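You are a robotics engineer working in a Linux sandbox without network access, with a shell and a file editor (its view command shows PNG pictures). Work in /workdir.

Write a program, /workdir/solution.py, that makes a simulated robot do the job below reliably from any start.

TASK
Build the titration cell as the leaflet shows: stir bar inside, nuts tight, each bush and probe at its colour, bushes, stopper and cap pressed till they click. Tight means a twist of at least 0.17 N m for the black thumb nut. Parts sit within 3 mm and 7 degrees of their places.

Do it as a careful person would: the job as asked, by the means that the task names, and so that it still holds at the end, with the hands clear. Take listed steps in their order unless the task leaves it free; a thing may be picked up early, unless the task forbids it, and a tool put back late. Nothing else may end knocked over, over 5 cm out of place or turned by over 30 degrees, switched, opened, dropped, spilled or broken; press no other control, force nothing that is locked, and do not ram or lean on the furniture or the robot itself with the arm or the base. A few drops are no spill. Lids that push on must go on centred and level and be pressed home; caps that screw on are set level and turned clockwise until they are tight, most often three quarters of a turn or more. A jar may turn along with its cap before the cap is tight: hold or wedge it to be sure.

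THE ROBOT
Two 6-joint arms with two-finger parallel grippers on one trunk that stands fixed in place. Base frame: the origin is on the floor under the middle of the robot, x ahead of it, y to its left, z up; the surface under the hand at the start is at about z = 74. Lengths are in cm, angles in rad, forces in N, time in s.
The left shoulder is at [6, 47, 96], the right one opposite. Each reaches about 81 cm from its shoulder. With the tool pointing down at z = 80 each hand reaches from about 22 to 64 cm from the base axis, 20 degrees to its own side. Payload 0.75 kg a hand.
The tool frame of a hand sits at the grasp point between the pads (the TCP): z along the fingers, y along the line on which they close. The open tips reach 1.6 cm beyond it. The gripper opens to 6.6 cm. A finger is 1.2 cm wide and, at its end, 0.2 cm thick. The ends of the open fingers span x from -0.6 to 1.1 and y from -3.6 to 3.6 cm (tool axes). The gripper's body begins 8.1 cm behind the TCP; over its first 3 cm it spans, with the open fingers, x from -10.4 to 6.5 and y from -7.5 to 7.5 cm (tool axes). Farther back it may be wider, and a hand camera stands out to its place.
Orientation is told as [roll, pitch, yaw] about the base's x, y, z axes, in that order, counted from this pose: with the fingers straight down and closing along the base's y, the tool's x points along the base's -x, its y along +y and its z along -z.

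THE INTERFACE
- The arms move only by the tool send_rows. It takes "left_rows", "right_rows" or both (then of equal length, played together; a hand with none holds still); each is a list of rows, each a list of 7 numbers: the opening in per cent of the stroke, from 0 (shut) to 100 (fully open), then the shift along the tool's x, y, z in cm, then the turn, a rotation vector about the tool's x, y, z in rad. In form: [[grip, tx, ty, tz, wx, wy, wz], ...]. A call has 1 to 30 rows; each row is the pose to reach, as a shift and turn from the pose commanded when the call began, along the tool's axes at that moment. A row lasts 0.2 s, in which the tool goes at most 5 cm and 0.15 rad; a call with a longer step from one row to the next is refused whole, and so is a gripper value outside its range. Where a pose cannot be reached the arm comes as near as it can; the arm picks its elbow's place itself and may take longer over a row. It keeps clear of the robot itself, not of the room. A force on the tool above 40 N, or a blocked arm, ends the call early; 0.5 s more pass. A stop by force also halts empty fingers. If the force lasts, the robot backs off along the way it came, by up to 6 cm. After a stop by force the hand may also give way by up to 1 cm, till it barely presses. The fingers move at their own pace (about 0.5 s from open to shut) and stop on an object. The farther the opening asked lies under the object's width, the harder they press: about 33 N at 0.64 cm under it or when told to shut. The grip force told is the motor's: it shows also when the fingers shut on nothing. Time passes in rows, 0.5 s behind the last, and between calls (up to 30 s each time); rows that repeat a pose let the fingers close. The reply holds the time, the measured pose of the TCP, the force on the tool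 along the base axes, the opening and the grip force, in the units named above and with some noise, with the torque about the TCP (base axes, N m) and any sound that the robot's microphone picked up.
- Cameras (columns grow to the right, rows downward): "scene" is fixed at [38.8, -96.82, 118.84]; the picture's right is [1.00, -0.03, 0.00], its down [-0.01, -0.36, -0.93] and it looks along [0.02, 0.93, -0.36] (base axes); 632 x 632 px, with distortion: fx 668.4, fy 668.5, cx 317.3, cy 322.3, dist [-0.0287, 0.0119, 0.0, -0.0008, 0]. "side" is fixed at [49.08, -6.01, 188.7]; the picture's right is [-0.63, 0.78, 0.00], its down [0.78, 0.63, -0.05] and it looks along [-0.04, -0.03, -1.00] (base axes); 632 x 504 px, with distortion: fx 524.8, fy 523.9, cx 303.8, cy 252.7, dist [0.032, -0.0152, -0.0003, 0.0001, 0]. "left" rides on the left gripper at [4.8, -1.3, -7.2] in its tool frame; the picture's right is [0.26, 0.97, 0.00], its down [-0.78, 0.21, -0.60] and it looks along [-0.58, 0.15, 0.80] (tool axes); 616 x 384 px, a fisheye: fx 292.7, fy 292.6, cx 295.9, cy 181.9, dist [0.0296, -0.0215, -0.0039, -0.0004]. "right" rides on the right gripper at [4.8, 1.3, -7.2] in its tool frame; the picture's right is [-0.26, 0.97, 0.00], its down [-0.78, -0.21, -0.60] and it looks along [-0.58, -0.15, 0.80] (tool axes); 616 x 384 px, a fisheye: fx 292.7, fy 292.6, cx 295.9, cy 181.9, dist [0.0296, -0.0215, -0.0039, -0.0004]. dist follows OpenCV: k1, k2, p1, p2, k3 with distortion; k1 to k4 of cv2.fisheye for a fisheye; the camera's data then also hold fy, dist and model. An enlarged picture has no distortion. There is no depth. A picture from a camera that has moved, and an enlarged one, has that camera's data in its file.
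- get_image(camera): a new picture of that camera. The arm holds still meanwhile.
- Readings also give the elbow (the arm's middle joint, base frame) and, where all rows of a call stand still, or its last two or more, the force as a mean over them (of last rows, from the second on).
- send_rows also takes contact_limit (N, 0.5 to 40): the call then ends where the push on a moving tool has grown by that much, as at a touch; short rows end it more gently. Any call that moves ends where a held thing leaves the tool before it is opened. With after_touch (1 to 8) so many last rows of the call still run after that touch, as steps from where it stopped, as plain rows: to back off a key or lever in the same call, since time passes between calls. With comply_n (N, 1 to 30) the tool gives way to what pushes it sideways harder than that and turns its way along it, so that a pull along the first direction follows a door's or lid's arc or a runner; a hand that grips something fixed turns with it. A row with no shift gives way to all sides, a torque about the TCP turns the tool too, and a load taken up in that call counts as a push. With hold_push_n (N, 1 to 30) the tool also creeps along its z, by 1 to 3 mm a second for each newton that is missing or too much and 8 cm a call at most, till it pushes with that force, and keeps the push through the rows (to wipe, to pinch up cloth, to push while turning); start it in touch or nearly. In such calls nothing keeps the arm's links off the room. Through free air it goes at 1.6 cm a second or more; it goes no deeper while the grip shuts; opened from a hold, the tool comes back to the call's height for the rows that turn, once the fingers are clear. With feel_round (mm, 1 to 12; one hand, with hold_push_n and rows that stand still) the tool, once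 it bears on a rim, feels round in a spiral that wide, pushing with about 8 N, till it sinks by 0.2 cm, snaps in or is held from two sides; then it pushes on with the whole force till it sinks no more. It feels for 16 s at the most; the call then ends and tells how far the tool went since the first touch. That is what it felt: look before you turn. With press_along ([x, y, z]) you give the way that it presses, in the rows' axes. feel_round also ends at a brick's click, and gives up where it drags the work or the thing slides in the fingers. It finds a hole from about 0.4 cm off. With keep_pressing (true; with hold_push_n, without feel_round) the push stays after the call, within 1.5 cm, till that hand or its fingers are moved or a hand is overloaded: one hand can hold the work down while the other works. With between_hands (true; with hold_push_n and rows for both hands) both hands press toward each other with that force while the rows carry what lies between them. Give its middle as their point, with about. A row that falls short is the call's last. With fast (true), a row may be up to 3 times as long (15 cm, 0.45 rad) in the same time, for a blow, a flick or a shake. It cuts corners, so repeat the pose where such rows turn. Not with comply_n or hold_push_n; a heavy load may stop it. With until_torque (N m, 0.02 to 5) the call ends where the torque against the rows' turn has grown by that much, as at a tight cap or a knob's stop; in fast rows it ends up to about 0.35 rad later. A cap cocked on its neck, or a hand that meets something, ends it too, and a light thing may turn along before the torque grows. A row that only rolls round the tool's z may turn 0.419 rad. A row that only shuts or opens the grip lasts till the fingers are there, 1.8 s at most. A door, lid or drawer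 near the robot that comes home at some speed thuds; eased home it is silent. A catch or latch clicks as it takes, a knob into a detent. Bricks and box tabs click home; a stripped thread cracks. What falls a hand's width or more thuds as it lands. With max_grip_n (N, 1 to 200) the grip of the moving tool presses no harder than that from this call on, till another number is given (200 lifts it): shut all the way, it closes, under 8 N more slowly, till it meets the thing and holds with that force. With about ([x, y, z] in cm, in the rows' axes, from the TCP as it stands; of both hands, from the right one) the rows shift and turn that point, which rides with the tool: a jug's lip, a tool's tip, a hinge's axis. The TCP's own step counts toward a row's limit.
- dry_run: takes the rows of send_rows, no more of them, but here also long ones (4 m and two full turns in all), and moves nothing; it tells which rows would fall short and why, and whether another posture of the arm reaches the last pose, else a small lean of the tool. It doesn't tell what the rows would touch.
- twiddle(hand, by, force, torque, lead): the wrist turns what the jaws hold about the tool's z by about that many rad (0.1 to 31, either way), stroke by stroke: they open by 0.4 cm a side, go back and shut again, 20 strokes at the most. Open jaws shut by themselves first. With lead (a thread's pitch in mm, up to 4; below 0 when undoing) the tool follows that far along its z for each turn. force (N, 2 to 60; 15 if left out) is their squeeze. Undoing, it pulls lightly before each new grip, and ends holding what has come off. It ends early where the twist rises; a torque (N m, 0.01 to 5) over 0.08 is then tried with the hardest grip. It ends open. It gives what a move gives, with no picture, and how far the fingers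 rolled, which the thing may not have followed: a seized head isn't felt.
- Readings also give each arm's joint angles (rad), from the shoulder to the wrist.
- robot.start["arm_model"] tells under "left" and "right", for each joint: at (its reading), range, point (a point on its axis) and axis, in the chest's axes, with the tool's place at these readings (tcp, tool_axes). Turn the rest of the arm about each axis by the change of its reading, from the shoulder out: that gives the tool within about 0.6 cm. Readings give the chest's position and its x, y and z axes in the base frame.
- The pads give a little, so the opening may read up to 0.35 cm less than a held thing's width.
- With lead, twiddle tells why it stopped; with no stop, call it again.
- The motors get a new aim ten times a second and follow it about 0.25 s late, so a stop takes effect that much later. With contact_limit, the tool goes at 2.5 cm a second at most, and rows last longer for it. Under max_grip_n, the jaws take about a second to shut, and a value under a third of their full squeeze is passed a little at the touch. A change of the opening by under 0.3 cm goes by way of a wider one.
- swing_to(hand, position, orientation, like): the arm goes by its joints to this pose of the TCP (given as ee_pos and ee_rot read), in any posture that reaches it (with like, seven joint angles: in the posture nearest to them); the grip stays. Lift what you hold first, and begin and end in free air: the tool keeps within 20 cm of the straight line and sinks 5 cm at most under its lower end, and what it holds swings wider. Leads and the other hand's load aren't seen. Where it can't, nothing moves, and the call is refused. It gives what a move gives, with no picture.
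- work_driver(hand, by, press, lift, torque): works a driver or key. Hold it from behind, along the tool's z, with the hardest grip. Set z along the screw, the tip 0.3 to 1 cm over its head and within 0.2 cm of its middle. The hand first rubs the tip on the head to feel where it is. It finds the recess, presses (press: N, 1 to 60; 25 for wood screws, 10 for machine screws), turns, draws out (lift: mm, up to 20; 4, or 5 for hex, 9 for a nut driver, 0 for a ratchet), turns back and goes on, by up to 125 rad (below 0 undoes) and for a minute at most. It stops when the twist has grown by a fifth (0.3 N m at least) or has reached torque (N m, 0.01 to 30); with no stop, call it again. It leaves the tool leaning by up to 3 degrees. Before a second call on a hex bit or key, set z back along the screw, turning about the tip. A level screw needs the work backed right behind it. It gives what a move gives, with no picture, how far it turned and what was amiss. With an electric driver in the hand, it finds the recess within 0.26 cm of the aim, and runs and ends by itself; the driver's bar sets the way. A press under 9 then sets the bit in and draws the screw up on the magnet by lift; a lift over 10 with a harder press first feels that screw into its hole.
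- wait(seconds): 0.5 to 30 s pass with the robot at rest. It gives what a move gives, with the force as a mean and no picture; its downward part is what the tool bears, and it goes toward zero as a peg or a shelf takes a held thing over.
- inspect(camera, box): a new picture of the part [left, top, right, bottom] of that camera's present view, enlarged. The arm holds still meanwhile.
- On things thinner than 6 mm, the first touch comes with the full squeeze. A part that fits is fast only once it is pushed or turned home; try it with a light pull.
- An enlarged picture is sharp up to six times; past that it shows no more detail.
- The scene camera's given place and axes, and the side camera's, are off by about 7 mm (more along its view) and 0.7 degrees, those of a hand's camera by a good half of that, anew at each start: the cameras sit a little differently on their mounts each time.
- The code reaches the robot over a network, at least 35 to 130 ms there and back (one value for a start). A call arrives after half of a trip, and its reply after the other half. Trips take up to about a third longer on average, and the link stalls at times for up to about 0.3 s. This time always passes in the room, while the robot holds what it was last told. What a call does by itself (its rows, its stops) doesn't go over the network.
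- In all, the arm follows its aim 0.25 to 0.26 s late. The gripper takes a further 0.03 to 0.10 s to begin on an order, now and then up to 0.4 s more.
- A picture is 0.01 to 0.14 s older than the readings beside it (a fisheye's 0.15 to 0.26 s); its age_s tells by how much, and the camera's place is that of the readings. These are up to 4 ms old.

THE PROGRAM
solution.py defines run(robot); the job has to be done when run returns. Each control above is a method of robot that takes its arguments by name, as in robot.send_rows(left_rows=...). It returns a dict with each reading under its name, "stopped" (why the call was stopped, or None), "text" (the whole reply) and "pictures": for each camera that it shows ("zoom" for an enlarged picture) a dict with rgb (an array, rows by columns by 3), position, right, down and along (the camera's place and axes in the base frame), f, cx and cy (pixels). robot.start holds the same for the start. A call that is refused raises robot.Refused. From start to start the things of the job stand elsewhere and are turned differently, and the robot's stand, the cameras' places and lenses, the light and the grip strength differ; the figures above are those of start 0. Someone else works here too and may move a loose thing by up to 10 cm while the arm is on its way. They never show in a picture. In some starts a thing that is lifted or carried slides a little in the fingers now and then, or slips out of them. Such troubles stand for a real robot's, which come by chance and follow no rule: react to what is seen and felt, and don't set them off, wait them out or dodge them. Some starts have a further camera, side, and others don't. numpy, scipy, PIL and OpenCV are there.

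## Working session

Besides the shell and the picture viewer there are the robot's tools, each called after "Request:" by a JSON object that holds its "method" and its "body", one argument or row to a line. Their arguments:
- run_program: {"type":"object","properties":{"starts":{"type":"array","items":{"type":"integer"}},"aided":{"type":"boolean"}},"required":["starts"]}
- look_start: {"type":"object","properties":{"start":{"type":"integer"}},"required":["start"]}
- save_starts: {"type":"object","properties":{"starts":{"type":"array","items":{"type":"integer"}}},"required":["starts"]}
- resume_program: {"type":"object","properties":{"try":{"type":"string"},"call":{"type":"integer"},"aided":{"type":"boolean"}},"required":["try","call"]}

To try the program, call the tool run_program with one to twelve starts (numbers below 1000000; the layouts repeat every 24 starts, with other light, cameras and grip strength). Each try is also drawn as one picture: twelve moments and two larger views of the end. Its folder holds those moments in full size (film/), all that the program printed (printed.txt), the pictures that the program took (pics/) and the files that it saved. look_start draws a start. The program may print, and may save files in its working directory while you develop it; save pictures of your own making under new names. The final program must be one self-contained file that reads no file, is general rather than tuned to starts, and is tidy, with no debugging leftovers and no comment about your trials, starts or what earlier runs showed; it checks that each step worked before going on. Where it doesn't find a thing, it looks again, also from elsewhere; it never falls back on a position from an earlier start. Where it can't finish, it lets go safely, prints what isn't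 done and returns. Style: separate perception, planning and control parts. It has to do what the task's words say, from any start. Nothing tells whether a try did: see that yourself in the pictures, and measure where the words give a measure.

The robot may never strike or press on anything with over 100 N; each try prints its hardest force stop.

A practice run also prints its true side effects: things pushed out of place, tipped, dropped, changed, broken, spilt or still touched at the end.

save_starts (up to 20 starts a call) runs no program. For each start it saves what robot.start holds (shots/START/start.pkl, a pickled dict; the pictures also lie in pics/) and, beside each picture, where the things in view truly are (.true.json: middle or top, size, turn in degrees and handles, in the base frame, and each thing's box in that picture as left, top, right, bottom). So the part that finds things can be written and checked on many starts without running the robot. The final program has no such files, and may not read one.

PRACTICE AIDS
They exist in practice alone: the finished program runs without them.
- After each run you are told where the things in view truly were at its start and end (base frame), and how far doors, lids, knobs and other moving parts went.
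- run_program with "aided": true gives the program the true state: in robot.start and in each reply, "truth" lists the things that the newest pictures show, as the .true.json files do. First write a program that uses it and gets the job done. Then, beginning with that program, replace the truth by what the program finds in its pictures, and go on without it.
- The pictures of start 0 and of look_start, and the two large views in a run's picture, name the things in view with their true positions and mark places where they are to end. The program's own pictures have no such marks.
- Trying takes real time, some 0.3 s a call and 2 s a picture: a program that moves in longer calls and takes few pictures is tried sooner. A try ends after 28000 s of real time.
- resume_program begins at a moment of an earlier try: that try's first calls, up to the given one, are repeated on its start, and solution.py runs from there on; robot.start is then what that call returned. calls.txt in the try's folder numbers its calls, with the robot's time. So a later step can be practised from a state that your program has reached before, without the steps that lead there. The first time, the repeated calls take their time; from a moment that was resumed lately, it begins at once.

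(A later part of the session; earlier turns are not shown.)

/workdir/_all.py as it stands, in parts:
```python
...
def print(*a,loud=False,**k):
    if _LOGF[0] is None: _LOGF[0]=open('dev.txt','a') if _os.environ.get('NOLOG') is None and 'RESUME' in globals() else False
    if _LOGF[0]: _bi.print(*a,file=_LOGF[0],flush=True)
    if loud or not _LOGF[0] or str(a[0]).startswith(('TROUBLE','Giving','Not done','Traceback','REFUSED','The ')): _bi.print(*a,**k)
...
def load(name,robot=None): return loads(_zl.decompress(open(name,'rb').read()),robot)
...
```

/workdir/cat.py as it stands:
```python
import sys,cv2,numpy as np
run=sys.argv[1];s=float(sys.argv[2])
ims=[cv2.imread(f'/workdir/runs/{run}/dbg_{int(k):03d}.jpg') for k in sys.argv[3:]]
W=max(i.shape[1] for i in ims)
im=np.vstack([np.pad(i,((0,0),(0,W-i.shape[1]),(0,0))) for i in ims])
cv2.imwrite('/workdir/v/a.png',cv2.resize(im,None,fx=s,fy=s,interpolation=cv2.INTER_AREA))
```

```bash
cd /workdir; cat src/b_things.py; cat hook.py; cat lg.py t44.py
```

```text
# ======================================================================================
# The things of the job, and the gripper
# ======================================================================================

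TABLE = 74.0

LIGHT = np.full(3, 1 / 3)
DARK = -LIGHT
EITHER = np.full(3, 9.0)
SLATE = np.array([-0.7, -1.3, 2.0])
HUE = {"red": np.array([1.0, -0.5, -0.5]), "green": np.array([-0.8, 1.0, -0.2]),
       "blue": np.array([-0.8, -0.2, 1.0]), "yellow": np.array([0.5, 0.5, -1.0]),
       "orange": np.array([1.0, 0.0, -1.0]), "purple": np.array([1.0, -2.0, 1.0])}

# The cell and its lid: x runs to the rear, y to the left; the origin lies under the middle.
STUDS = np.array([[1.4, 7.8], [1.4, -7.8]])
PORTS = {colour: 3.3 * rot_z(k * 2 * np.pi / 5)[:2, 0]
         for k, colour in enumerate(["blue", "orange", "green", "red", "yellow"])}
PLATE_TOP, VESSEL_FLOOR, POST_TOP, STUD_TOP = 3.4, 3.85, 10.0, 12.15
VESSEL_RADIUS = 4.63
LID_TOP, BOSS_TOP = 1.0, 3.0
SPIGOT, BUSH_TOP, STEM = 1.0, 2.2, 1.4
RACK_TOP = 6.8
THREAD_PITCH = 0.1


def rod(radius, z0, z1, chamfer=0.0):
    return [(radius, z0), (radius, z1 - chamfer)] + [(radius - chamfer, z1)] * (chamfer > 0)


def cell_shape():
    shape = Shape(0.4)
    shape.prism(rectangle(6.52, 9.53), PLATE_TOP - 0.4, PLATE_TOP, SLATE, rims=(ORIGIN, None))
    shape.prism(rectangle(6.15, 9.12), 0.0, PLATE_TOP - 0.4, ORIGIN, rims=(DARK, None))
    shape.lathe([(5.6, PLATE_TOP), (5.6, PLATE_TOP + 1.02)], DARK, solid=False)
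    shape.solids.append(slab(circle(5.6, 32), PLATE_TOP, VESSEL_FLOOR))
    shape.rim(5.0, POST_TOP + 0.03, (0, 1), (1, 0), LIGHT, LIGHT)
    shape.paint(VESSEL_RADIUS, POST_TOP + 0.03, DARK)
    inner, outer = circle(VESSEL_RADIUS, 16), circle(5.1, 16)
    shape.glass = [slab(np.vstack([inner[[k - 1, k]], outer[[k - 1, k]]]), PLATE_TOP, POST_TOP)
                   for k in range(16)]
    shape.spacing = 0.25
    for at in STUDS:
        shape.lathe([(0.635, PLATE_TOP), (0.635, POST_TOP)], EITHER, at, top=LIGHT)
        shape.lathe(rod(0.29, POST_TOP, STUD_TOP + 0.05, 0.1), EITHER, at, ends=(False, True))
    return shape.finished()


def lid_shape():
    shape = Shape(0.3)
    rim = outline(np.vstack([circle(5.4, 72), *(circle(1.3, 24, at) for at in STUDS)]))
    shape.prism(rim, 0.0, LID_TOP, LIGHT, top=LIGHT)
    shape.spacing = 0.2
    for colour, at in PORTS.items():
        shape.paint(1.32, LID_TOP, HUE[colour], at)
        shape.paint(1.02, LID_TOP, -HUE[colour], at)
    shape.lathe([(0.9, LID_TOP), (0.9, BOSS_TOP)], EITHER, top=LIGHT, ends=(False, True))
    return shape.finished()


def stack(*sections):
    """A turned part; each section is a profile with its contrast."""
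    shape = Shape(0.15)
    for k, (profile, look) in enumerate(sections):
        below = sections[k - 1][0][-1][0] if k else 0.0
        above = sections[k + 1][0][0][0] if k + 1 < len(sections) else 0.0
        shape.lathe(profile, look, top=LIGHT, ends=(below < profile[0][0], above < profile[-1][0]))
    return shape.finished()


def laid(shape):
    """How a turned part lies on its side: on the face of its hull under its middle."""
    corners = shape.hull.corners
    side = np.c_[np.hypot(corners[:, 0], corners[:, 1]), corners[:, 2]]
    planes = ConvexHull(np.vstack([side, side * [-1, 1]])).equations
    planes = planes[planes[:, 0] > 0.9]
    pieces = shape.solids + shape.glass
    weight = np.average([piece.middle[2] for piece in pieces],
                        weights=[ConvexHull(piece.corners).volume for piece in pieces])
    out, along, offset = planes[np.argmax(planes[:, 1] * weight + planes[:, 2])]
    return Pose([0, 0, -offset], rot_y(np.pi / 2 + np.arctan2(along, out)))


@dataclass(eq=False)
class Kind:
    """A sort of part. Its origin is the middle of the end that goes in first; z is its axis."""
    shape: Shape
    colour: str
    band: tuple                 # the stretch of its axis within which the fingertips hold it
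    width: float                # its width there
    entry: float = 0.0          # its way from the first touch to its seat
    sides: int = 0              # how many turns about its axis look alike; 0 for a round part
    clicks: bool = False
    thread: float = 0.0         # the last stretch of that way, which has to be screwed down
    stands: bool = True         # whether it can stand on the table
    rests: dict = field(default_factory=dict)

    def __post_init__(self):
        self.length = self.shape.hull.corners[:, 2].max()
        self.mark = UP * np.mean(self.band)
        self.spin_slack = {0: 0.0, 1: 0.09, 6: 0.35}[self.sides]    # how far a look may err in spin
        if self.stands:
            self.rests["upright"] = Pose()
        if self.sides != 1:
            self.rests["lying"] = laid(self.shape)
        if self.stands and self.sides != 1:
            self.rests["overturned"] = Pose(UP * self.length, rot_y(np.pi))


def bush_kind(colour):
    shape = stack((rod(0.77, 0, SPIGOT), HUE[colour]), (rod(0.99, SPIGOT, BUSH_TOP), HUE[colour]))
    return Kind(shape, colour, (SPIGOT + 0.55, BUSH_TOP), 1.98, SPIGOT, clicks=True)


def tipped(radius, length):
    return [(radius - 0.08, 0.0), (radius, 0.12), (radius, length)]


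def probe_kind(colour, shaft, shaft_radius, radius, body, pin, pin_radius, sides=0, core=None):
    """A probe; core is the profile of what shows inside a shaft of glass."""
    top = shaft + body
    shape = Shape(0.15).lathe(tipped(shaft_radius, shaft), EITHER, ends=(True, False), solid=not core)
    if core:
        shape.lathe(core, EITHER).glass.append(slab(circle(shaft_radius, 16), 0.0, shaft))
    if sides:
        shape.prism(circle(radius, sides), shaft, top - 0.1, HUE[colour])
    else:
        shape.lathe(rod(radius, shaft, top, 0.1), HUE[colour])
    shape.lathe(rod(pin_radius, top, top + pin, 0.07), EITHER, ends=(False, True)).finished()
    return Kind(shape, colour, (shaft + 0.6, top - 0.1), 2 * radius, shaft, sides, stands=False,
                rests={"racked": Pose(UP * (RACK_TOP - shaft))})


def tube_kind(shaft=3.2):
    shape = stack((tipped(0.45, shaft), EITHER), (rod(0.8, shaft, shaft + 0.8), HUE["orange"]))
    shape.lathe(rod(0.66, shaft + 1.0, shaft + 3.5), HUE["orange"], ends=(False, True))
    shape.lathe(rod(0.8, shaft + 3.5, shaft + 4.2), EITHER, ends=(False, True), solid=False)
    shape.glass.append(slab(circle(0.8, 16), shaft + 0.8, shaft + 4.2))
    return Kind(shape.finished(), "orange", (shaft + 0.6, shaft + 4.0), 1.6, shaft, stands=False,
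                rests={"racked": Pose(UP * (RACK_TOP - shaft))})


CELL = cell_shape()
BLOCK = Shape(0.2).prism(rectangle(2.0, 2.0, rounding=0.3), 0.0, 2.2, EITHER, top=EITHER)
BLOCK.paint(0.5, 2.2, DARK).finished()
VESSEL = Shape(solids=[slab(circle(5.0, 16), PLATE_TOP, POST_TOP)])
SOCKET = Shape(solids=[slab(circle(2.5, 8), 0.0, RACK_TOP)])
LID = Kind(lid_shape(), "white", (LID_TOP + 0.5, BOSS_TOP), 1.8, STUD_TOP - POST_TOP, sides=1)
BAR = Kind(Shape(0.15).lathe([(0.34, 0), (0.48, 0.2), (0.48, 3.2), (0.34, 3.4)], LIGHT).finished(),
           "white", (0.3, 3.1), 0.9, stands=False)
NUT = Kind(stack((rod(0.72, 0, 0.4), DARK), (rod(1.24, 0.4, 1.5), DARK)).paint(0.34, 1.5, DARK),
           "black", (0.5, 1.5), 2.5, STUD_TOP - POST_TOP - LID_TOP, thread=0.62)
STOPPER = Kind(stack((rod(0.51, 0, STEM), EITHER), (rod(0.79, STEM, 3.0, 0.13), HUE["purple"])),
               "purple", (STEM + 0.55, 2.9), 1.6, STEM, clicks=True)
CAP = Kind(stack((rod(1.1, 0, 1.3, 0.09), HUE["orange"])), "orange", (0.45, 1.3), 2.2, 0.8, clicks=True)
BUSHES = {colour: bush_kind(colour) for colour in PORTS}
PROBES = {"blue": probe_kind("blue", 6.2, 0.5, 0.75, 3.4, 0.8, 0.45, core=rod(0.15, 0.4, 6.2)),
          "yellow": probe_kind("yellow", 6.2, 0.25, 0.7, 2.4, 1.0, 0.3),
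          "green": probe_kind("green", 6.2, 0.4, 0.7, 2.4, 1.0, 0.3, core=rod(0.35, 0.1, 1.25)),
          "red": probe_kind("red", 5.8, 0.3, 0.7, 2.4, 1.0, 0.3, sides=6),
          "orange": tube_kind()}


class Part(Body):
    """A loose part, and the seat on another body where it belongs."""

    def __init__(self, name, kind, host, seat):
        super().__init__(name, kind.shape)
        self.kind, self.host, self.seat = kind, host, Pose(seat)
        self.fitted, self.last_seen = False, None
        self.misses = 0         # how often it would not go into its seat
        self.tried = []         # the tool poses in which it could not be taken
        self.mirages = []       # the places where it seemed to be, but was not on a closer look

    def lose(self, near):
        self.pose, self.last_seen = None, near

    def doubt(self):
        self.mirages.append(self.middle)
        self.lose(self.middle)

    def may_be_at(self, point):
        return sum(flat_distance(point, mirage) < 2.0 for mirage in self.mirages) < 3

    @property
    def home(self):
        return self.host.pose @ self.seat

    def home_for(self, pose):
        """Of the poses in which it sits right, the one nearest to a pose."""
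        home, sides = self.home, self.kind.sides
        spin = (home.inverse() @ pose.turned(rot_between(pose.axis, home.axis), pose.p)).yaw
        return home.spun(spin - wrap(spin * sides) / sides if sides else spin)

    def height_of(self, pose):
        """How far over its seat it is at a pose."""
        return self.home.inverse()(pose.p)[2]

    @property
    def is_started(self):
        """Whether it stands in the mouth of its seat, or deeper."""
        local = self.home.inverse() @ self.pose
        if self.kind is BAR:
            middle = local(BAR.mark)
            return np.hypot(*middle[:2]) < VESSEL_RADIUS and middle[2] < 1.0
        mouth = local(UP * (self.kind.entry - local.p[2]))
        return (local.p[2] < self.kind.entry - 0.1 and local.tilt < 0.2
                and np.hypot(*mouth[:2]) < 0.3)

    @property
    def is_down(self):
        """Whether it sits as deep in its seat as pushing takes it."""
        corners = self.shape.hull.corners
        rise = (self.home.inverse() @ self.pose)(corners)[:, 2] - corners[:, 2]
        return self.is_started and rise.max() < self.kind.thread + 0.18


def parts_list(cell):
    """The parts, grouped by the leaflet's steps and in their order."""
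    bar = Part("stir bar", BAR, cell, UP * VESSEL_FLOOR)
    lid = Part("lid", LID, cell, UP * POST_TOP)
    nuts = [Part(f"{side} thumb nut", NUT, cell, [*at, POST_TOP + LID_TOP])
            for side, at in zip(("left", "right"), STUDS)]
    bushes = {colour: Part(f"{colour} bush", kind, lid, [*PORTS[colour], LID_TOP - SPIGOT])
              for colour, kind in BUSHES.items()}
    stopper = Part("stopper", STOPPER, lid, UP * (BOSS_TOP - STEM))
    probes = {colour: Part(f"{colour} probe", kind, bushes[colour], UP * (BUSH_TOP - kind.entry))
              for colour, kind in PROBES.items()}
    cap = Part("cap", CAP, probes["orange"], UP * (PROBES["orange"].length - CAP.entry))
    return [[bar], [lid], nuts, list(bushes.values()), [stopper], list(probes.values()), [cap]]


# The gripper, in tool axes.
STROKE = 6.6
FINGERTIP = np.array([0.38, 0.0, 1.63])
PAD = np.array([FINGERTIP[0], 0.0, 0.75])
FINGER_TIP = np.array([[0.87, 0.22], [-0.11, 0.22], [-0.11, 0.0], [0.87, 0.0]])
FINGER_BASE = np.array([[1.8, 2.5], [-1.67, 2.5], [-1.67, 0.38], [1.8, 0.38]])
FINGER_BASE_Z = -3.3
PALM = Shape(solids=[slab(rectangle(3.4, 7.5), -11.1, -8.1),
                     slab(rectangle(1.8, 2.5, (4.8, 0)), -10.0, -7.0),
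                     slab(rectangle(2.7, 2.3, (-7.7, 0)), -12.5, -8.1),
                     slab(rectangle(4.5, 3.3, (-2.0, 0)), -15.0, -10.0),
                     slab(circle(3.6, 8), -22.5, -11.0)], halo=0.5)
BENCH = Body("bench", Shape(solids=[slab(rectangle(3.0, 60.0, (15.5, 0)), 80.0, 83.6),
                                    *(slab(circle(7.5, 8, (6, y)), 83.0, 99.0) for y in (-47, 47))]),
             Pose())
FOREARM = Shape(solids=[slab(circle(3.4, 8), -2.0, 31.0)], halo=0.5)


@lru_cache(maxsize=None)
def finger_shape(width):
    """Both fingers, open by width."""
    shape = Shape(0.12, halo=0.1)
    for side in (1, -1):
        base, tip = (((corners + [0, width / 2]) * [1, side])[::side]
                     for corners in (FINGER_BASE, FINGER_TIP))
        shape.loft(at_height(base, FINGER_BASE_Z), at_height(tip, FINGERTIP[2]), DARK,
                   rims=(ORIGIN, None))
        shape.solids.append(Solid([(sign * x, side * (y + width / 2), z) for sign in (-1, 1)
                                   for x, y1, z in ((1.9, 2.5, FINGER_BASE_Z), (2.9, 3.0, -4.6),
                                                    (2.9, 3.0, -5.6), (2.2, 3.0, -8.1))
                                   for y in (0.3, y1)]))
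    shape.edges = shape.edges[shape.edges[:, 0, 2] > -1.8]
    return shape.finished()
# ---- development hook ----
import pickle as _pk, io as _io, time as _time, traceback as _tb, base64 as _b64, zlib as _zl, os as _os
np.set_printoptions(precision=2,suppress=True,linewidth=200)
import builtins as _bi
_LOGF=[None]
def print(*a,loud=False,**k):
    if _LOGF[0] is None: _LOGF[0]=open('dev.txt','a') if _os.environ.get('NOLOG') is None and 'RESUME' in globals() else False
    if _LOGF[0]: _bi.print(*a,file=_LOGF[0],flush=True)
    if loud or not _LOGF[0] or str(a[0]).startswith(('TROUBLE','Giving','Not done','Traceback','REFUSED','The ')): _bi.print(*a,**k)
class Proxy:
    def __init__(s,robot,n=0):
        s.robot,s.n,s.start,s.Refused,s.log,s.truth,s.job=robot,n,robot.start,robot.Refused,[],{},None
        s.keep(robot.start)
    def keep(s,r):
        t=r.get('truth') or []
        if isinstance(t,dict): t=t.get('things',t)
        if t: s.last_truth=t
    def __getattr__(s,name):
        f=getattr(s.robot,name)
        def call(**kw):
            t0=_time.time()
            try: r=f(**kw)
            except s.Refused as e:
                print('REFUSED',name,str(e)[:200]);s.log.append(dict(n=s.n,name=name,refused=str(e)));raise
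            s.n+=1;s.keep(r)
            fr=_tb.extract_stack()[-6:-1]
            s.log.append(dict(n=s.n,name=name,kw=kw,r={k:v for k,v in r.items() if k!='pictures'},dt=_time.time()-t0,where=[x.name for x in fr],
                 before={a.side:(a.aim,a.reading,a.offsets,a.bias.p,a.bias.R) for a in s.job.arms} if s.job else None))
            if r.get('stopped'): print('  STOP',s.n,name,str(r['stopped'])[:90])
            if r.get('heard'): print('  HEARD',s.n,r['heard'],name,[x.name for x in fr][-4:])
            if 'short' in r['text']: print('  TEXT',s.n,[l[:200] for l in r['text'].split('\n') if 'short' in l])
            return r
        return call
def _named():
    d={}
    for k,v in globals().items():
        if isinstance(v,(type,Kind,Shape)) and getattr(v,'__module__',None) in (Pose.__module__,): d[k]=v
        if k in('BUSHES','PROBES'): d.update({f'{k}.{c}':x for c,x in v.items()})
    d.update({k+'.shape':v.shape for k,v in list(d.items()) if isinstance(v,Kind)})
    d['BENCH']=BENCH
    d.update({f'F.{w/10}':finger_shape(round(w/10,1)) for w in range(0,68)})
    return d
def dumps(obj):
    ids={id(v):k for k,v in _named().items()}
    class P(_pk.Pickler):
        def persistent_id(s,o):
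            if isinstance(o,Proxy): return 'ROBOT'
            if isinstance(o,dict) and 'pictures' in o and not KEEP_RGB[0]: return 'NONE'
            return ids.get(id(o))
    b=_io.BytesIO();P(b,4).dump(obj);return b.getvalue()
def loads(b,robot=None):
    d=_named();d['ROBOT']=robot;d['NONE']=None
    class U(_pk.Unpickler):
        def persistent_load(s,k): return d[k]
    return U(_io.BytesIO(b)).load()
def _view_state(v):
    d={k:x for k,x in v.__dict__.items() if k not in('masks','blurs')};d['blurs']={}
    if not KEEP_RGB[0]: d['rgb']=None
    return d
KEEP_RGB=[True];View.__getstate__=_view_state
def save(name,obj,rgb=True):
    KEEP_RGB[0]=rgb;open(name,'wb').write(_zl.compress(dumps(obj),1));KEEP_RGB[0]=True
def load(name,robot=None): return loads(_zl.decompress(open(name,'rb').read()),robot)
def snap(job,tag=''):
    save(f'state_{job.robot.n:04d}.bin',job,rgb=False);print(f'[{job.robot.n}] t={_time.time()-T0:.0f} cpu={_time.process_time():.0f}',tag)
T0=_time.time()
def run(robot):
    if RESUME:
        px=Proxy(robot,RESUME[1]);job=load(globals().get('STATE') or f'/workdir/runs/{RESUME[0]}/state_{RESUME[1]:04d}.bin',px)
    else:
        px=Proxy(robot);job=Job(px)
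    px.job=job
    job.robot=px
    if not hasattr(job,'link'): job.link=Link(px)
    job.link.robot=px;job.link.arms=job.arms
    for o in (job.sight,*job.arms): o.link=job.link
    try: main(job)
    except Exception: print(_tb.format_exc()[-1500:],loud=True)
    finally: _pk.dump(px.log,open('log.pkl','wb'));print('end',px.n,'t=%.0f'%(_time.time()-T0),_time.strftime('%H:%M:%S',_time.gmtime(T0)),loud=True)
VERBOSE=set(); SHOTS=[0]
def debug(tag,*a):
    if tag in('spot','gauge','check'):
        name,share,views,bodies,covers=a;SHOTS[0]+=1;ims=[]
        print(f'  {tag}#{SHOTS[0]}',name,np.round(share,2))
        if PICS:
            for v in views:
                im=np.ascontiguousarray(v.rgb).copy()
                for b in bodies:
                    e=Edges(v,b,covers)
                    for p,w in zip(e.pixels,e.hits() if len(e) else []): cv2.circle(im,(int(round(p[0]*16)),int(round(p[1]*16))),12,(0,255,0) if w else (255,0,255),-1,cv2.LINE_AA,4)
                ims.append(np.pad(im[::-1,::-1],((0,616-im.shape[0]),(0,0),(0,0))))
            cv2.imwrite(f'dbg_{SHOTS[0]:03d}.jpg',np.hstack(ims)[:,:,::-1],[1,92])
    elif tag=='say': print(*a)
    elif tag=='gauging':
        if SAVE_GAUGE: save(f'gauge_{SHOTS[0]+1:03d}.bin',(a[0].link.robot.n,*a),rgb=False)
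    elif tag=='snap': snap(*a)
    elif tag=='st': st(*a)
    elif tag=='twist':
        job,arm,nut,idle,first=a;t=[x for x in getattr(job.robot,'last_truth',[]) if 'nut' in x['name'] and abs(x['centre'][1]-nut.home.p[1])<2 and x['centre'][2]>80]
        if first: GLOBAL['tw']=[]
        else:
            GLOBAL['tw'].append('%d@%s'%(100*(arm.torque[2]-GLOBAL['idle']),int(t[0]['yaw']) if t else ''))
            if _tb.extract_stack()[-2].line.endswith('False)'): print('  tw',' '.join(GLOBAL['tw']),t[0]['centre'][2] if t else '')
        GLOBAL['idle']=idle
    elif tag=='explored': a[0].views=a[1];save('explore.bin',a[0]);a[0].views=None
    elif tag=='found':
        print('  found',a[1].name,a[1].pose and (a[1].middle,round(a[1].pose.tilt,2)));a[0].views=a[2];save(f'find_{a[0].robot.n:04d}.bin',a[0]);a[0].views=None
    elif tag=='enter' and tag in VERBOSE: st(*a,'  enter')
    elif tag in VERBOSE: print('  ',tag,*[np.array2string(np.array(x)*(1e3 if tag=='settle' and k==2 else 1),precision=3 if k<2 else 0,suppress_small=True) for k,x in enumerate(a)])
PICS=True;SAVE_GAUGE=True
GLOBAL={}
def st(job,arm,tag=''): print(tag,'h %.2f'%arm.height,(arm.tool@arm.hold).twist_to(arm.load.home_for(arm.tool@arm.hold))[[0,1,3,4,5]]*[1,1,57,57,57],'F',np.array(job.robot.log[-1]['r'][arm.side+'_ft_force']),'T',arm.torque,'w',arm.width)
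def upgrade(job):
    job.views=None;job.sight.calibration=None
    for a,b in zip(job.arms,job.arms[::-1]):
        a.other=b
        for k,v in dict(trim=np.zeros((2,6)),load=None,hold=None).items(): a.__dict__.setdefault(k,v)
    for p in job.world.parts: p.__dict__.setdefault('last_seen',None)
    return {p.name:p for p in job.world.parts}
import sys,re
"""compact view of a dev log: python3 lg.py RUN [from-part]"""
for run in sys.argv[1:]:
    out=[];print('##',run)
    for l in open(f'/workdir/runs/{run}/dev.txt'):
        l=l.strip().replace('np.float64','')
        if l.startswith(('enter','grip','settle')): continue
        m=re.match(r'(spot|gauge)#(\d+) .*?(\[[\d. ]*\]|[\d.]+)$',l)
        if m:
            v=min(map(float,m[3].strip('[]').split()));out.append(f'{m[1][0]}{m[2]}:{v:.2f}' if v<0.7 else '');continue
        m=re.match(r'HEARD (\d+) (.*?) (send_rows|swing_to|wait|inspect|get_image) \[.(\w+)',l)
        if m: out.append(f'{m[2]}@{m[1]}' if m[2]!='snap' else 'S');continue
        m=re.match(r'leg (.*?) \[(.*)\]',l)
        if m: out.append('| '+''.join(x[0] for x in m[1].split())+' '+'+'.join(a[0].upper()+b for a,b in re.findall(r"\('(\w+)', (\d+)",m[2])));continue
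        m=re.match(r'at \[(.*)\] (\w+) (\S+)',l)
        if m:
            v=list(map(float,m[1].split()));out.append('' if m[2]=='True' and m[3]=='0' and abs(v[2])<0.1 else f'at z{v[2]:.2f} {m[2][0]}{m[3]}');continue
        m=re.match(r'\[(\d+)\] t=(\d+)',l)
        if m: out.append(f'[{m[1]}]');continue
        out.append(re.sub(r'\s+',' ',l)[:330])
    print(" ".join(x for x in out if x).replace("REFUSED swing_to it found no way there; nothing moved","R!").replace("TROUBLE","!!").replace("(the readings are from after the stop); the commanded pose is now the measured one","").replace("the force on the tool passed its limit at","F"))
import pickle,sys,numpy as np
L=pickle.load(open(f'runs/{sys.argv[1]}/log.pkl','rb'));a,b=int(sys.argv[2]),int(sys.argv[3])
last={}
for e in L:
    if a-3<=e['n']<=b and 'r' in e:
        r=e['r'];t=r.get('truth') or []
        s={''.join(w[0] for w in x['name'].split()):(*x['centre'],x['tilt'],*x['foot_top_z']) for x in t if x['centre'][2]>83 and 'nut' not in x['name']}
        ch=[f"{k}{v}" for k,v in s.items() if v!=last.get(k)];last.update(s)
        if e['n']<a: continue
        side=list(e['kw'])[0][:-5] if e['name']=='send_rows' else 'right'
        print(e['n'],e['name'][:4],'/'.join(w for w in e['where'] if w not in('send','__call__','track')),r.get(side+'_ft_force'),r.get(side+'_gripper_width'),r.get('heard') or '',' '.join(ch).replace(', ',' '))
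```

```bash
cd /workdir; cat > t50.py <<'E'
import pickle,sys,numpy as np
L=pickle.load(open(f'runs/{sys.argv[1]}/log.pkl','rb'));a,b=int(sys.argv[2]),int(sys.argv[3]);key=sys.argv[4] if len(sys.argv)>4 else 'nut'
for e in L:
    if a<=e['n']<=b and 'r' in e:
        r=e['r'];t=r.get('truth') or []
        side=list(e['kw'])[0][:-5] if e['name']=='send_rows' else e['kw'].get('hand','right')
        print(e['n'],e['name'][:4],'/'.join(w for w in e['where'] if w not in('send','__call__','track'))[-24:],side[0],r.get(side+'_ee_pos'),r.get(side+'_ee_rot'),r.get(side+'_gripper_width'),r.get('heard') or '',[(x['centre'],x['tilt'],x['yaw']) for x in t if key in x['name']])
E
python3 t50.py 030_start4 205 232; python3 cat.py 030_start4 0.8 12 13
```

```text
205 send enter/settle r [54.38, -12.35, 89.16] [0.051, -0.525, 0.454] 2.36  [([54.4, -12.8, 87.2], 1, -50.0), ([54.4, 2.8, 86.3], 0, 153.0)]
206 send enter/settle r [54.44, -12.37, 89.17] [0.051, -0.525, 0.447] 2.36  [([54.4, -12.8, 87.3], 1, -50.0), ([54.4, 2.8, 86.3], 0, 153.0)]
207 send deliver/enter r [54.45, -12.33, 88.72] [0.053, -0.522, 0.447] 2.36  [([54.4, -12.8, 86.8], 1, -50.0), ([54.4, 2.8, 86.3], 0, 153.0)]
208 send enter/glide r [54.49, -12.34, 88.31] [0.047, -0.529, 0.451] 2.35  [([54.4, -12.8, 86.4], 6, -49.0), ([54.4, 2.8, 86.3], 0, 153.0)]
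209 send deliver/push_home/press r [54.49, -12.34, 88.31] [0.047, -0.531, 0.448] 2.35  [([54.4, -12.8, 86.4], 6, -49.0), ([54.4, 2.8, 86.3], 0, 153.0)]
210 send push_home/release/press r [54.48, -12.35, 88.31] [0.049, -0.531, 0.448] 2.35  [([54.4, -12.8, 86.4], 6, -49.0), ([54.4, 2.8, 86.3], 0, 153.0)]
211 send ush_home/release/open_to r [54.41, -12.4, 88.08] [0.047, -0.525, 0.449] 3.32  [([54.4, -12.8, 86.3], 0, -49.0), ([54.4, 2.8, 86.3], 0, 153.0)]
212 send release/glide r [54.46, -12.28, 90.73] [0.047, -0.525, 0.456] 3.32  [([54.4, -12.8, 86.3], 0, -49.0), ([54.4, 2.8, 86.3], 0, 153.0)]
213 insp /gauge/look_at_seat/zoom r None None None  [([54.4, -12.8, 86.3], 0, -49.0), ([54.4, 2.8, 86.3], 0, 153.0)]
214 insp /gauge/look_at_seat/zoom r None None None  [([54.4, -12.8, 86.3], 0, -49.0), ([54.4, 2.8, 86.3], 0, 153.0)]
215 send travel/cross r [54.46, -12.3, 94.17] [0.047, -0.525, 0.454] 3.32  [([54.4, -12.8, 86.3], 0, -49.0), ([54.4, 2.8, 86.3], 0, 153.0)]
216 swin reach/travel/cross/swing r [52.95, -12.81, 93.12] [-0.026, -0.099, 2.129] 3.32  [([54.4, -12.8, 86.3], 0, -49.0), ([54.4, 2.8, 86.3], 0, 153.0)]
217 send travel/cross r [54.16, -12.21, 89.07] [-0.021, -0.091, 2.131] 3.32  [([54.4, -12.8, 86.3], 0, -49.0), ([54.4, 2.8, 86.3], 0, 153.0)]
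218 send persist/run_down/open_to r [54.18, -12.19, 89.2] [-0.025, -0.091, 2.133] 3.53  [([54.4, -12.8, 86.3], 0, -49.0), ([54.4, 2.8, 86.3], 0, 153.0)]
219 insp /gauge/look_at_seat/zoom r None None None  [([54.4, -12.8, 86.3], 0, -49.0), ([54.4, 2.8, 86.3], 0, 153.0)]
220 insp /gauge/look_at_seat/zoom r None None None  [([54.4, -12.8, 86.3], 0, -49.0), ([54.4, 2.8, 86.3], 0, 153.0)]
221 send run_down/glide r [54.16, -12.0, 88.93] [-0.044, -0.101, 2.135] 3.53  [([54.4, -12.8, 86.3], 0, -49.0), ([54.4, 2.8, 86.3], 0, 153.0)]
222 send run_down/settle r [54.18, -12.11, 86.94] [-0.037, -0.096, 2.133] 3.53  [([54.4, -12.8, 86.3], 0, -49.0), ([54.4, 2.8, 86.3], 0, 153.0)]
223 send run_down/settle r [54.38, -11.98, 88.67] [-0.054, -0.096, 2.129] 3.53  [([54.4, -12.8, 86.3], 0, -49.0), ([54.4, 2.8, 86.3], 0, 153.0)]
224 send run_down/settle r [54.23, -12.07, 87.14] [-0.039, -0.096, 2.126] 3.53  [([54.4, -12.8, 86.3], 0, -49.0), ([54.4, 2.8, 86.3], 0, 153.0)]
225 send run_down/settle r [54.42, -11.92, 88.8] [-0.059, -0.098, 2.135] 3.53  [([54.4, -12.8, 86.3], 0, -49.0), ([54.4, 2.8, 86.3], 0, 153.0)]
226 send run_down/settle r [54.3, -12.01, 87.65] [-0.045, -0.098, 2.133] 3.53  [([54.4, -12.8, 86.3], 0, -49.0), ([54.4, 2.8, 86.3], 0, 153.0)]
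227 send run_down/take_nut/shut r [54.19, -12.09, 87.93] [-0.042, -0.098, 2.131] 2.46  [([54.4, -12.8, 86.5], 0, -49.0), ([54.4, 2.8, 86.3], 0, 153.0)]
228 send run_down/glide r [54.99, -13.05, 87.71] [0.045, -0.086, -1.002] 2.43  [([54.8, -13.2, 86.7], 25, 143.0), ([54.4, 2.8, 86.3], 0, 153.0)]
229 send persist/run_down/open_to r [54.75, -12.8, 87.58] [0.042, -0.084, -1.002] 3.49 thud [([59.9, -21.1, 74.8], 180, -135.0), ([54.4, 2.8, 86.3], 0, 153.0)]
230 send run_down/glide r [54.15, -11.89, 87.56] [-0.03, -0.105, 2.131] 3.49  [([59.9, -21.1, 74.7], 180, -134.0), ([54.4, 2.8, 86.3], 0, 153.0)]
231 send run_down/take_nut/shut r [54.1, -11.99, 86.9] [-0.021, -0.101, 2.133] 0.56  [([59.9, -21.1, 74.7], 180, -134.0), ([54.4, 2.8, 86.3], 0, 153.0)]
232 wait clamp/persist/take_stock r [54.1, -11.98, 86.9] [-0.023, -0.101, 2.133] 0.56  [([59.9, -21.1, 74.7], 180, -134.0), ([54.4, 2.8, 86.3], 0, 153.0)]
```

View /workdir/v/a.png

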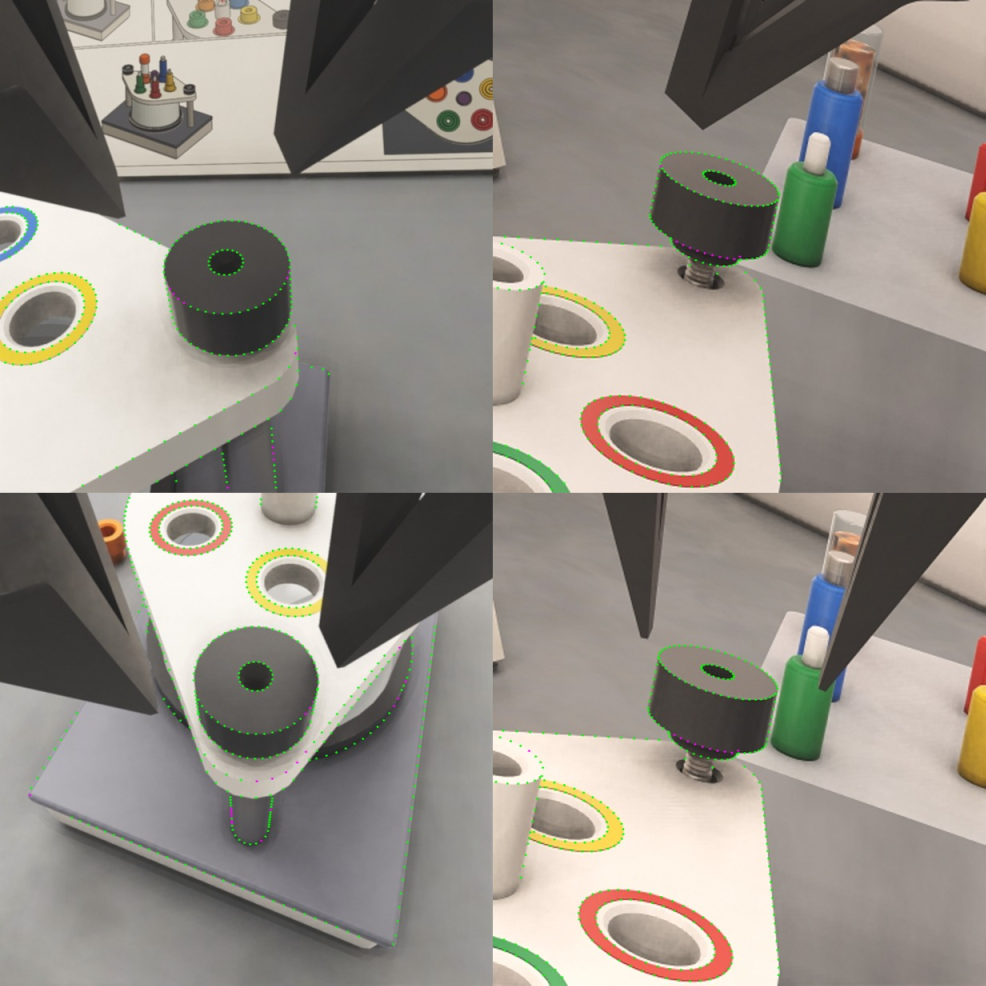

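```bash
cd /workdir; cat src/c_linkage.py; cat > t51.py <<'E'
import pickle,sys,numpy as np
np.set_printoptions(precision=3,suppress=True,linewidth=200)
L=pickle.load(open(f'runs/{sys.argv[1]}/log.pkl','rb'));a,b=int(sys.argv[2]),int(sys.argv[3])
L=[e for e in L if 'r' in e]
for e,f in zip(L,L[1:]):
    if a<=e['n']<=b and e['name'] in('send_rows','swing_to'):
        side=list(e['kw'])[0][:-5] if e['name']=='send_rows' else e['kw'].get('hand','right')
        aim,reading,off,bp,bR=f['before'][side]
        print(e['n'],e['where'][-4:-2],'aim',aim,'read',reading,'lead',(aim-reading)*1e3)
print(off)
E
python3 t51.py 030_start4 215 231
```

```text
# ======================================================================================
# Kinematics of an arm
# ======================================================================================

UPPER_ARM = np.array([5.955, 0.0, 30.0])
LOWER_ARM, HAND_LENGTH, LONGEST_REACH = 30.0, 19.975, 59.9
JOINT_LOW = np.array([-3.05, -1.815, 0.035, -3.05, -1.83, -3.05])
JOINT_HIGH = np.array([3.05, 1.222, 3.107, 3.05, 2.2, 3.05])
ELBOW_STRAIGHT = np.arctan2(UPPER_ARM[0], UPPER_ARM[2])
HAND_DOWN = np.diag([-1.0, 1.0, -1.0])


def leaning(lean, heading=0.0):
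    """Tool axes with the fingers leaning toward a heading and the camera behind them."""
    return rot_z(heading) @ rot_y(-lean) @ HAND_DOWN


class Linkage:
    """Waist, shoulder, elbow, forearm roll, wrist pitch and wrist roll."""

    TURNS = (rot_z, rot_y, rot_y, rot_z, rot_y, rot_z)
    AXES = (2, 1, 1, 2, 1, 2)
    LINKS = (ORIGIN, ORIGIN, UPPER_ARM, UP * LOWER_ARM, ORIGIN, ORIGIN)
    MASSES = ((1, UPPER_ARM / 2, 0.8), (2, UP * LOWER_ARM / 2, 0.6), (5, (-0.5, 0.0, 6.5), 0.9))

    def __init__(self, shoulder):
        self.shoulder = shoulder

    def frames(self, q):
        frames = [Pose(self.shoulder)]
        for angle, link, turn in zip(q, self.LINKS, self.TURNS):
            frames.append(Pose(frames[-1](link), frames[-1].R @ turn(angle)))
        return frames[1:]

    def tool(self, q):
        return self.frames(q)[-1] @ Pose(UP * HAND_LENGTH)

    def jacobian(self, q, point):
        """How a point on the tool shifts and how the tool turns, for each joint."""
        frames = self.frames(q)
        axes = np.array([frame.R[:, k] for frame, k in zip(frames, self.AXES)])
        return np.vstack([np.cross(axes, point - [frame.p for frame in frames]).T, axes.T])

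    def weight_torques(self, q):
        """The torque of the arm's own weight about each joint, in N m."""
        frames = self.frames(q)
        return sum(-0.0981 * mass * self.jacobian(q, frames[link](at))[2] * (np.arange(6) <= link)
                   for link, at, mass in self.MASSES)

    def solve(self, p, R, near=np.zeros(6)):
        """Joint angles for a tool pose or a stack of them; out of reach, the arm is straight."""
        wrist = p - R[..., 2] * HAND_LENGTH - self.shoulder
        upper = np.linalg.norm(UPPER_ARM)
        bend = np.arccos(np.clip(((wrist ** 2).sum(-1) - upper ** 2 - LOWER_ARM ** 2)
                                 / (2 * upper * LOWER_ARM), -1, 1))
        waist = np.arctan2(wrist[..., 1], wrist[..., 0])
        dip = (np.arctan2(np.hypot(wrist[..., 0], wrist[..., 1]), wrist[..., 2])
               - np.arctan2(LOWER_ARM * np.sin(bend), upper + LOWER_ARM * np.cos(bend)))
        M = (rot_z(waist) @ rot_y(dip + bend)).swapaxes(-1, -2) @ R
        roll, spin = np.arctan2(M[..., 1, 2], M[..., 0, 2]), np.arctan2(M[..., 2, 1], -M[..., 2, 0])
        pitch = np.arccos(np.clip(M[..., 2, 2], -1, 1))
        arm = [waist, dip - ELBOW_STRAIGHT, bend + ELBOW_STRAIGHT]
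        plain = np.stack([*arm, roll, pitch, spin], -1)
        flipped = np.stack([*arm, wrap(roll + np.pi), -pitch, wrap(spin + np.pi)], -1)
        nearer = np.abs(plain - near).sum(-1) <= np.abs(flipped - near).sum(-1)
        return np.where(nearer[..., None], plain, flipped)

    def within_reach(self, tool):
        """The tool pose, drawn toward the shoulder as far as it takes to reach it."""
        wrist = tool.p - tool.axis * HAND_LENGTH - self.shoulder
        return tool.shifted(-unit(wrist) * max(0.0, np.linalg.norm(wrist) - LONGEST_REACH))

    def approach(self, start, goal, point, tolerance, ease):
        """Joint angles near start that bring the tool near goal, by weighted least squares.

        tolerance is the error allowed in the place of a point (tool axes) and in the tool's
        turn, along the base axes; ease is how far each joint may move for as much.
        """
        q, tolerance, ease = start, np.asarray(tolerance), np.broadcast_to(ease, 6)
        for _ in range(4):
            at = self.tool(q) @ Pose(point)
            rows = np.vstack([self.jacobian(q, at.p) / tolerance[:, None], np.diag(1 / ease)])
            misses = np.r_[at.twist_to(goal @ Pose(point)) / tolerance, (start - q) / ease]
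            q = q + np.linalg.lstsq(rows, misses, rcond=None)[0]
            q = np.clip(q, JOINT_LOW, JOINT_HIGH)
        return q

    def straight_way(self, a, b):
        """Postures between two, with the tool on a straight line and the wrist never flipping."""
        start, end = self.tool(a), self.tool(b)
        shares = np.linspace(0, 1, int(np.linalg.norm(end.p - start.p) / 2.0 + np.abs(b - a).max() / 0.2) + 2)
        return [self.approach(a + share * (b - a), start.toward(end, share), ORIGIN, spread(0.02, 0.05), 0.1)
                for share in shares[1:]]

    def bodies(self, q, width, side):
        """The fingers, the palm and the forearm."""
        tool = self.tool(q)
        return [Body(f"{side} fingers", finger_shape(round(width, 1)), tool),
                Body(f"{side} palm", PALM, tool), Body(f"{side} forearm", FOREARM, self.frames(q)[2])]
215 ['cross', 'track'] aim [ 0.637  0.502  1.262 -0.058  0.8    0.195] read [ 0.637  0.538  1.277 -0.063  0.802  0.202] lead [ -0.206 -36.929 -15.666   4.444  -2.518  -7.407]
216 ['travel', 'cross'] aim [ 0.593  0.933  0.474  0.101  1.683 -1.526] read [ 0.596  0.941  0.492  0.098  1.679 -1.52 ] lead [ -2.801  -8.231 -17.59    2.618   4.384  -6.475]
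217 ['cross', 'track'] aim [ 0.593  1.039  0.368  0.092  1.67  -1.527] read [ 0.595  1.065  0.384  0.091  1.667 -1.526] lead [ -2.158 -26.426 -16.305   1.153   2.933  -1.54 ]
218 ['run_down', 'open_to'] aim [ 0.593  1.039  0.368  0.092  1.67  -1.527] read [ 0.596  1.064  0.382  0.091  1.668 -1.527] lead [ -2.309 -25.288 -14.102   1.285   2.161  -0.764]
221 ['glide', 'track'] aim [ 0.593  0.977  0.49   0.105  1.588 -1.535] read [ 0.596  1.015  0.489  0.099  1.59  -1.534] lead [ -2.052 -38.069   0.795   5.158  -1.49   -1.964]
222 ['settle', 'track'] aim [ 0.596  0.99   0.525  0.091  1.544 -1.532] read [ 0.596  1.02   0.545  0.094  1.537 -1.537] lead [ -0.083 -30.095 -20.163  -3.248   6.556   5.244]
223 ['settle', 'track'] aim [ 0.596  0.992  0.498  0.095  1.564 -1.525] read [ 0.595  1.011  0.506  0.094  1.567 -1.53 ] lead [  0.118 -18.639  -7.998   0.79   -3.056   5.091]
224 ['settle', 'track'] aim [ 0.595  0.987  0.529  0.095  1.542 -1.535] read [ 0.596  1.02   0.539  0.094  1.54  -1.529] lead [ -0.156 -32.352 -10.283   0.824   1.394  -6.016]
225 ['settle', 'track'] aim [ 0.596  0.992  0.502  0.095  1.559 -1.536] read [ 0.596  1.011  0.502  0.095  1.566 -1.534] lead [ -0.049 -18.396  -0.345  -0.011  -7.248  -2.389]
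226 ['settle', 'track'] aim [ 0.596  0.987  0.526  0.095  1.544 -1.532] read [ 0.595  1.017  0.529  0.095  1.547 -1.536] lead [  0.145 -29.511  -2.807   0.179  -3.099   3.429]
227 ['take_nut', 'shut'] aim [ 0.596  0.987  0.526  0.095  1.544 -1.532] read [ 0.595  1.013  0.527  0.095  1.558 -1.533] lead [  0.24  -25.697  -0.713   0.159 -13.31    1.203]
228 ['glide', 'track'] aim [ 0.643  1.025  0.484 -0.084  1.58   1.636] read [ 0.636  1.034  0.492 -0.088  1.576  1.633] lead [ 7.037 -9.06  -8.5    3.701  3.97   2.911]
229 ['run_down', 'open_to'] aim [ 0.643  1.025  0.484 -0.084  1.58   1.636] read [ 0.641  1.033  0.497 -0.086  1.574  1.638] lead [  1.734  -8.715 -13.399   2.268   5.684  -2.474]
230 ['glide', 'track'] aim [ 0.594  1.025  0.484  0.104  1.58  -1.535] read [ 0.596  1.042  0.482  0.104  1.583 -1.531] lead [ -1.456 -17.169   1.769   0.192  -2.988  -3.765]
231 ['take_nut', 'shut'] aim [ 0.594  1.025  0.484  0.104  1.58  -1.535] read [ 0.596  1.052  0.484  0.1    1.581 -1.534] lead [ -1.825 -27.122  -0.149   4.041  -1.366  -1.277]
[-0.001 -0.005  0.007 -0.008  0.032 -0.049]
```

```bash
cd /workdir; python3 lg.py 030_start16 030_start5 030_start3 030_start17 | cut -c1-2600
```

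```text
## 030_start16
cell 0.82 [ 53.24 -10.43 74. ] [59] | sb R35 found stir bar (array([ 54.12, -10.27, 78.33]), 1.57) [95] | l L54 R! R! [122] | ltn L42 at z0.61 T0 [154] | rtn R35 at z0.61 T0 [196] height 0.6 height 0.62 friction right [0.11 0. 0. 0. 0.08 0.09] tw 13@-107 31@-113 28@-120 36@-125 85.7 [369] height 0.01 friction right [0.01 0. 0. 0.07 0. 0.02] tw 13@-71 12@-78 20@-84 10@-91 16@-97 13@-104 85.8 tw 13@-110 22@-117 18@-123 10@-130 22@-136 19@-143 85.8 tw 20@-149 24@-155 25@-162 19@-169 32@-175 34@179 85.7 tw 22@179 35@175 85.7 [426] | ob L48 STOP 434 send_rows stopped in row 4 (left hand): F 40 N (the readings !! stopped in row 4 (left hand): F 40 N  | ob L48 STOP 442 send_rows stopped in row 2 (left hand): F 40 N (the readings !! stopped in row 2 (left hand): F 40 N  | ob L48 STOP 449 send_rows stopped in row 4 (left hand): F 45 N (the readings !! stopped in row 4 (left hand): F 45 N  | ob L42+R28 | ob R28 S [504] | bb R42 S [540] | gb R20 S [566] | yb L20+R28 | yb R28 S [622] | rb R20 S [645] | s R20 S [669] | op R28 [696] | bp R28 [730] | gp R28 [761] | yp R28 [789] | rp R28 [819] | c R42 snap, pop@844 S [858] end 861 t=1317 23:35:26
## 030_start5
cell 0.78 [58.51 1.27 74. ] [59] | sb L20+R42 | sb L35 found stir bar (array([58.69, -0.02, 78.33]), 1.57) [99] | l L48 g5:0.60 at z0.22 F0 g6:0.53 at z0.27 F0 g7:0.60 at z0.30 F0 g8:0.54 at z0.30 F0 g9:0.55 at z0.29 F0 g10:0.51 at z0.27 F0 g11:0.63 at z0.29 F0 g12:0.55 at z0.29 F0 g13:0.56 at z0.27 F0 !! the lid does not go home g14:0.51 at z0.26 F0 g15:0.56 at z0.28 F0 g16:0.53 at z0.29 F0 g17:0.56 at z0.29 F0 g18:0.49 g19:0.60 at z0.28 F0 g20:0.56 at z0.28 F0 g21:0.50 at z0.27 F0 g22:0.57 at z0.27 F0 g23:0.55 at z0.27 F0 !! the lid does not go home g24:0.51 at z0.27 F0 g25:0.54 at z0.27 F0 g26:0.49 [399]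 | ltn L28 at z0.62 T0 [426] | rtn L20+R35 s31:0.00 !! the right thumb nut is not where it was matches [(0.93, (0.88), array([37.2, 32.6, 75. ])), (0.65, (0.88), array([37. , 32.5, 75.2])), (0.69, (0.88), array([37.3, 32.7, 74.5]))] found right thumb nut (array([37.23, 32.64, 74.75]), 0.0) | rtn L10+R35 | rtn R35 at z0.60 T0 [490] height 0.6 height 0.62 friction left [0.09 0.04 0. 0.03 0.06 0.12] tw 19@-138 13@-138 15@-144 25@-148 26@-153 38@-158 85.7 tw 26@-158 30@-160 18@-162 29@-162 85.7 [712] height 0.02 friction right [0.07 0.01 0.01 0.04 0.09 0.12] tw 7@-5 13@-11 11@-17 12@-22 12@-26 18@-33 85.8 tw 16@-38 20@-45 23@-50 7@-51 20@-54 18@-60 85.8 tw 13@-60 18@-63 17@-69 21@-75 22@-82 24@-88 85.8 tw 16@-88 17@-94 22@-100 10@-106 17@-113 18@-119 85.8 tw 10@-119 31@-122 16@-128 30@-134 35@-140 85.8 [789] | ob L35 S [821] | bb L48 S [851] | gb R48 S [876] | yb L48 S [903] | rb R35 S [929] | s L42 S [956] | op R54 [989] | bp R54 [1023] | gp R42 [1059] | yp R42 [1090] | rp R35 | rp R35 [1128] | c R48 snap, pop@1148 S pop@1151 at z0.12 T-1 S pop@1165 at z0.13 T-1 S pop@1175 at z0.13 T-1 S [1192] end 1195 t=1657 23:35:30
## 030_start3
cell 0.78 [48. -4.86 74. ] [59] | sb L20+R10 | sb R10 found stir bar (array([48.09, -4.34, 78.33]), 1.57) [103] | l L28+R28 | l R28 [162] | ltn L20 at z0.59 T0 [193] | rtn L48 R! R! at z0.62 T0 [225] height 0.6 height 0.62 !! the fingers missed the left thumb nut height 0.46 friction left [0. 0.05 0. 0.03 0. 0.07] tw 20@-69 15@-74 13@-74 10@-74 22@-75 27@-80 85.7 tw 23@-80 24@-82 30@-86 12@-87 22@-87 10@-87 85.7 tw 17@-87 10@-87 28@-87 18@-89 24@-89 7@-89 85.7 tw 22@-89 10@-89 24@-90 22@-90 17@-90 7@-90 85.7 tw 23@-90 6@-90 20@-91 26@-91 18@-91 13@-91 85.7 tw 25@-91 11@-91 15@-91 18@-92 16@-92 15@-92 85.7 tw 21@-92 11@-92 16@-92 32@-92 85.7 [448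] height 0.0 friction right [0. 0. 0.02 0. 0. 0.02] tw 12@155 9@149 12@142 18@136 14@129 13@123 85.8 tw 3@122 13@120 14@114 19@108 15@101 13@95 85.8 tw 11@95 16@90 15@84 18@77 19@71 20@65 85.8 tw 12@65 20@61 20@55 24@48 27@42 25@36 85.8 tw 14@35 24@32 26@27 28@21 36@14 31@9 85.7 tw 21@9 32@6 85.7 [522] | ob L28 S [551] | bb L42 R! R! R! S [578] | gb R20 g26:0.69 S [610] | yb L42 S [638] | rb R48 S [664] | s R20 S [693] | op R28 [724] | bp R28 [754] | gp R28 pop@781 S [790] | yp R28 [821] | rp R28 | rp R28 [848] | c R42 S [874] end 877 t=1458 23:34:57
## 030_start17
cell 0.89 [46.61 -5. 74. ] [59] | sb R28+R10 | sb R10 found stir bar (array([49.34, -4.5 , 78.33]), 1.57) [101] | l L20+L35 | l L35 [145] | ltn R35 at z0.62 T0 [180] | rtn L48 R! R! !! the right thumb nut does not go into its seat at z0.59 T0 [222] height 0.58 height 0.62 friction left [0.01 0. 0. 0.04 0.01 0.08] tw 18@-68 23@-75 18@-77 12@-77 13@-78 25@-80 85.7 tw 16@-80 37@-82 35@-86 13@-87 18@-88 14@-88 85.7 tw 26@-88 13@-88 37@-88 85.7 [404] height 0.0 friction right [0.01 0.02 0.05 0. 0. 0. ] tw 13@124 8@118 11@112 15@105 13@99 15@93 85.8 tw 13@88 16@82 3@81 18@75 18@69 24@62 85.8 tw 17@57 10@55 12@52 19@46 18@40 22@33 85.8 tw 10@33 22@29 15@23 27@18 26@12 28@6 85.8 tw 20@5 20@1 23@-5 28@-11 31@-17 85.8 [474] | ob R28 S [509] | bb L48 S [534] | gb R20 S [562] | yb R28 S [598] | rb R20 S [626] | s R42 S [655] | op R28 [680] | bp R28 [707] | gp R28 [738] | yp R28 [770] | rp R28 | rp R28 [803] | c R42 snap, pop@824 S [830] end 833 t=1332 23:34:56
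```

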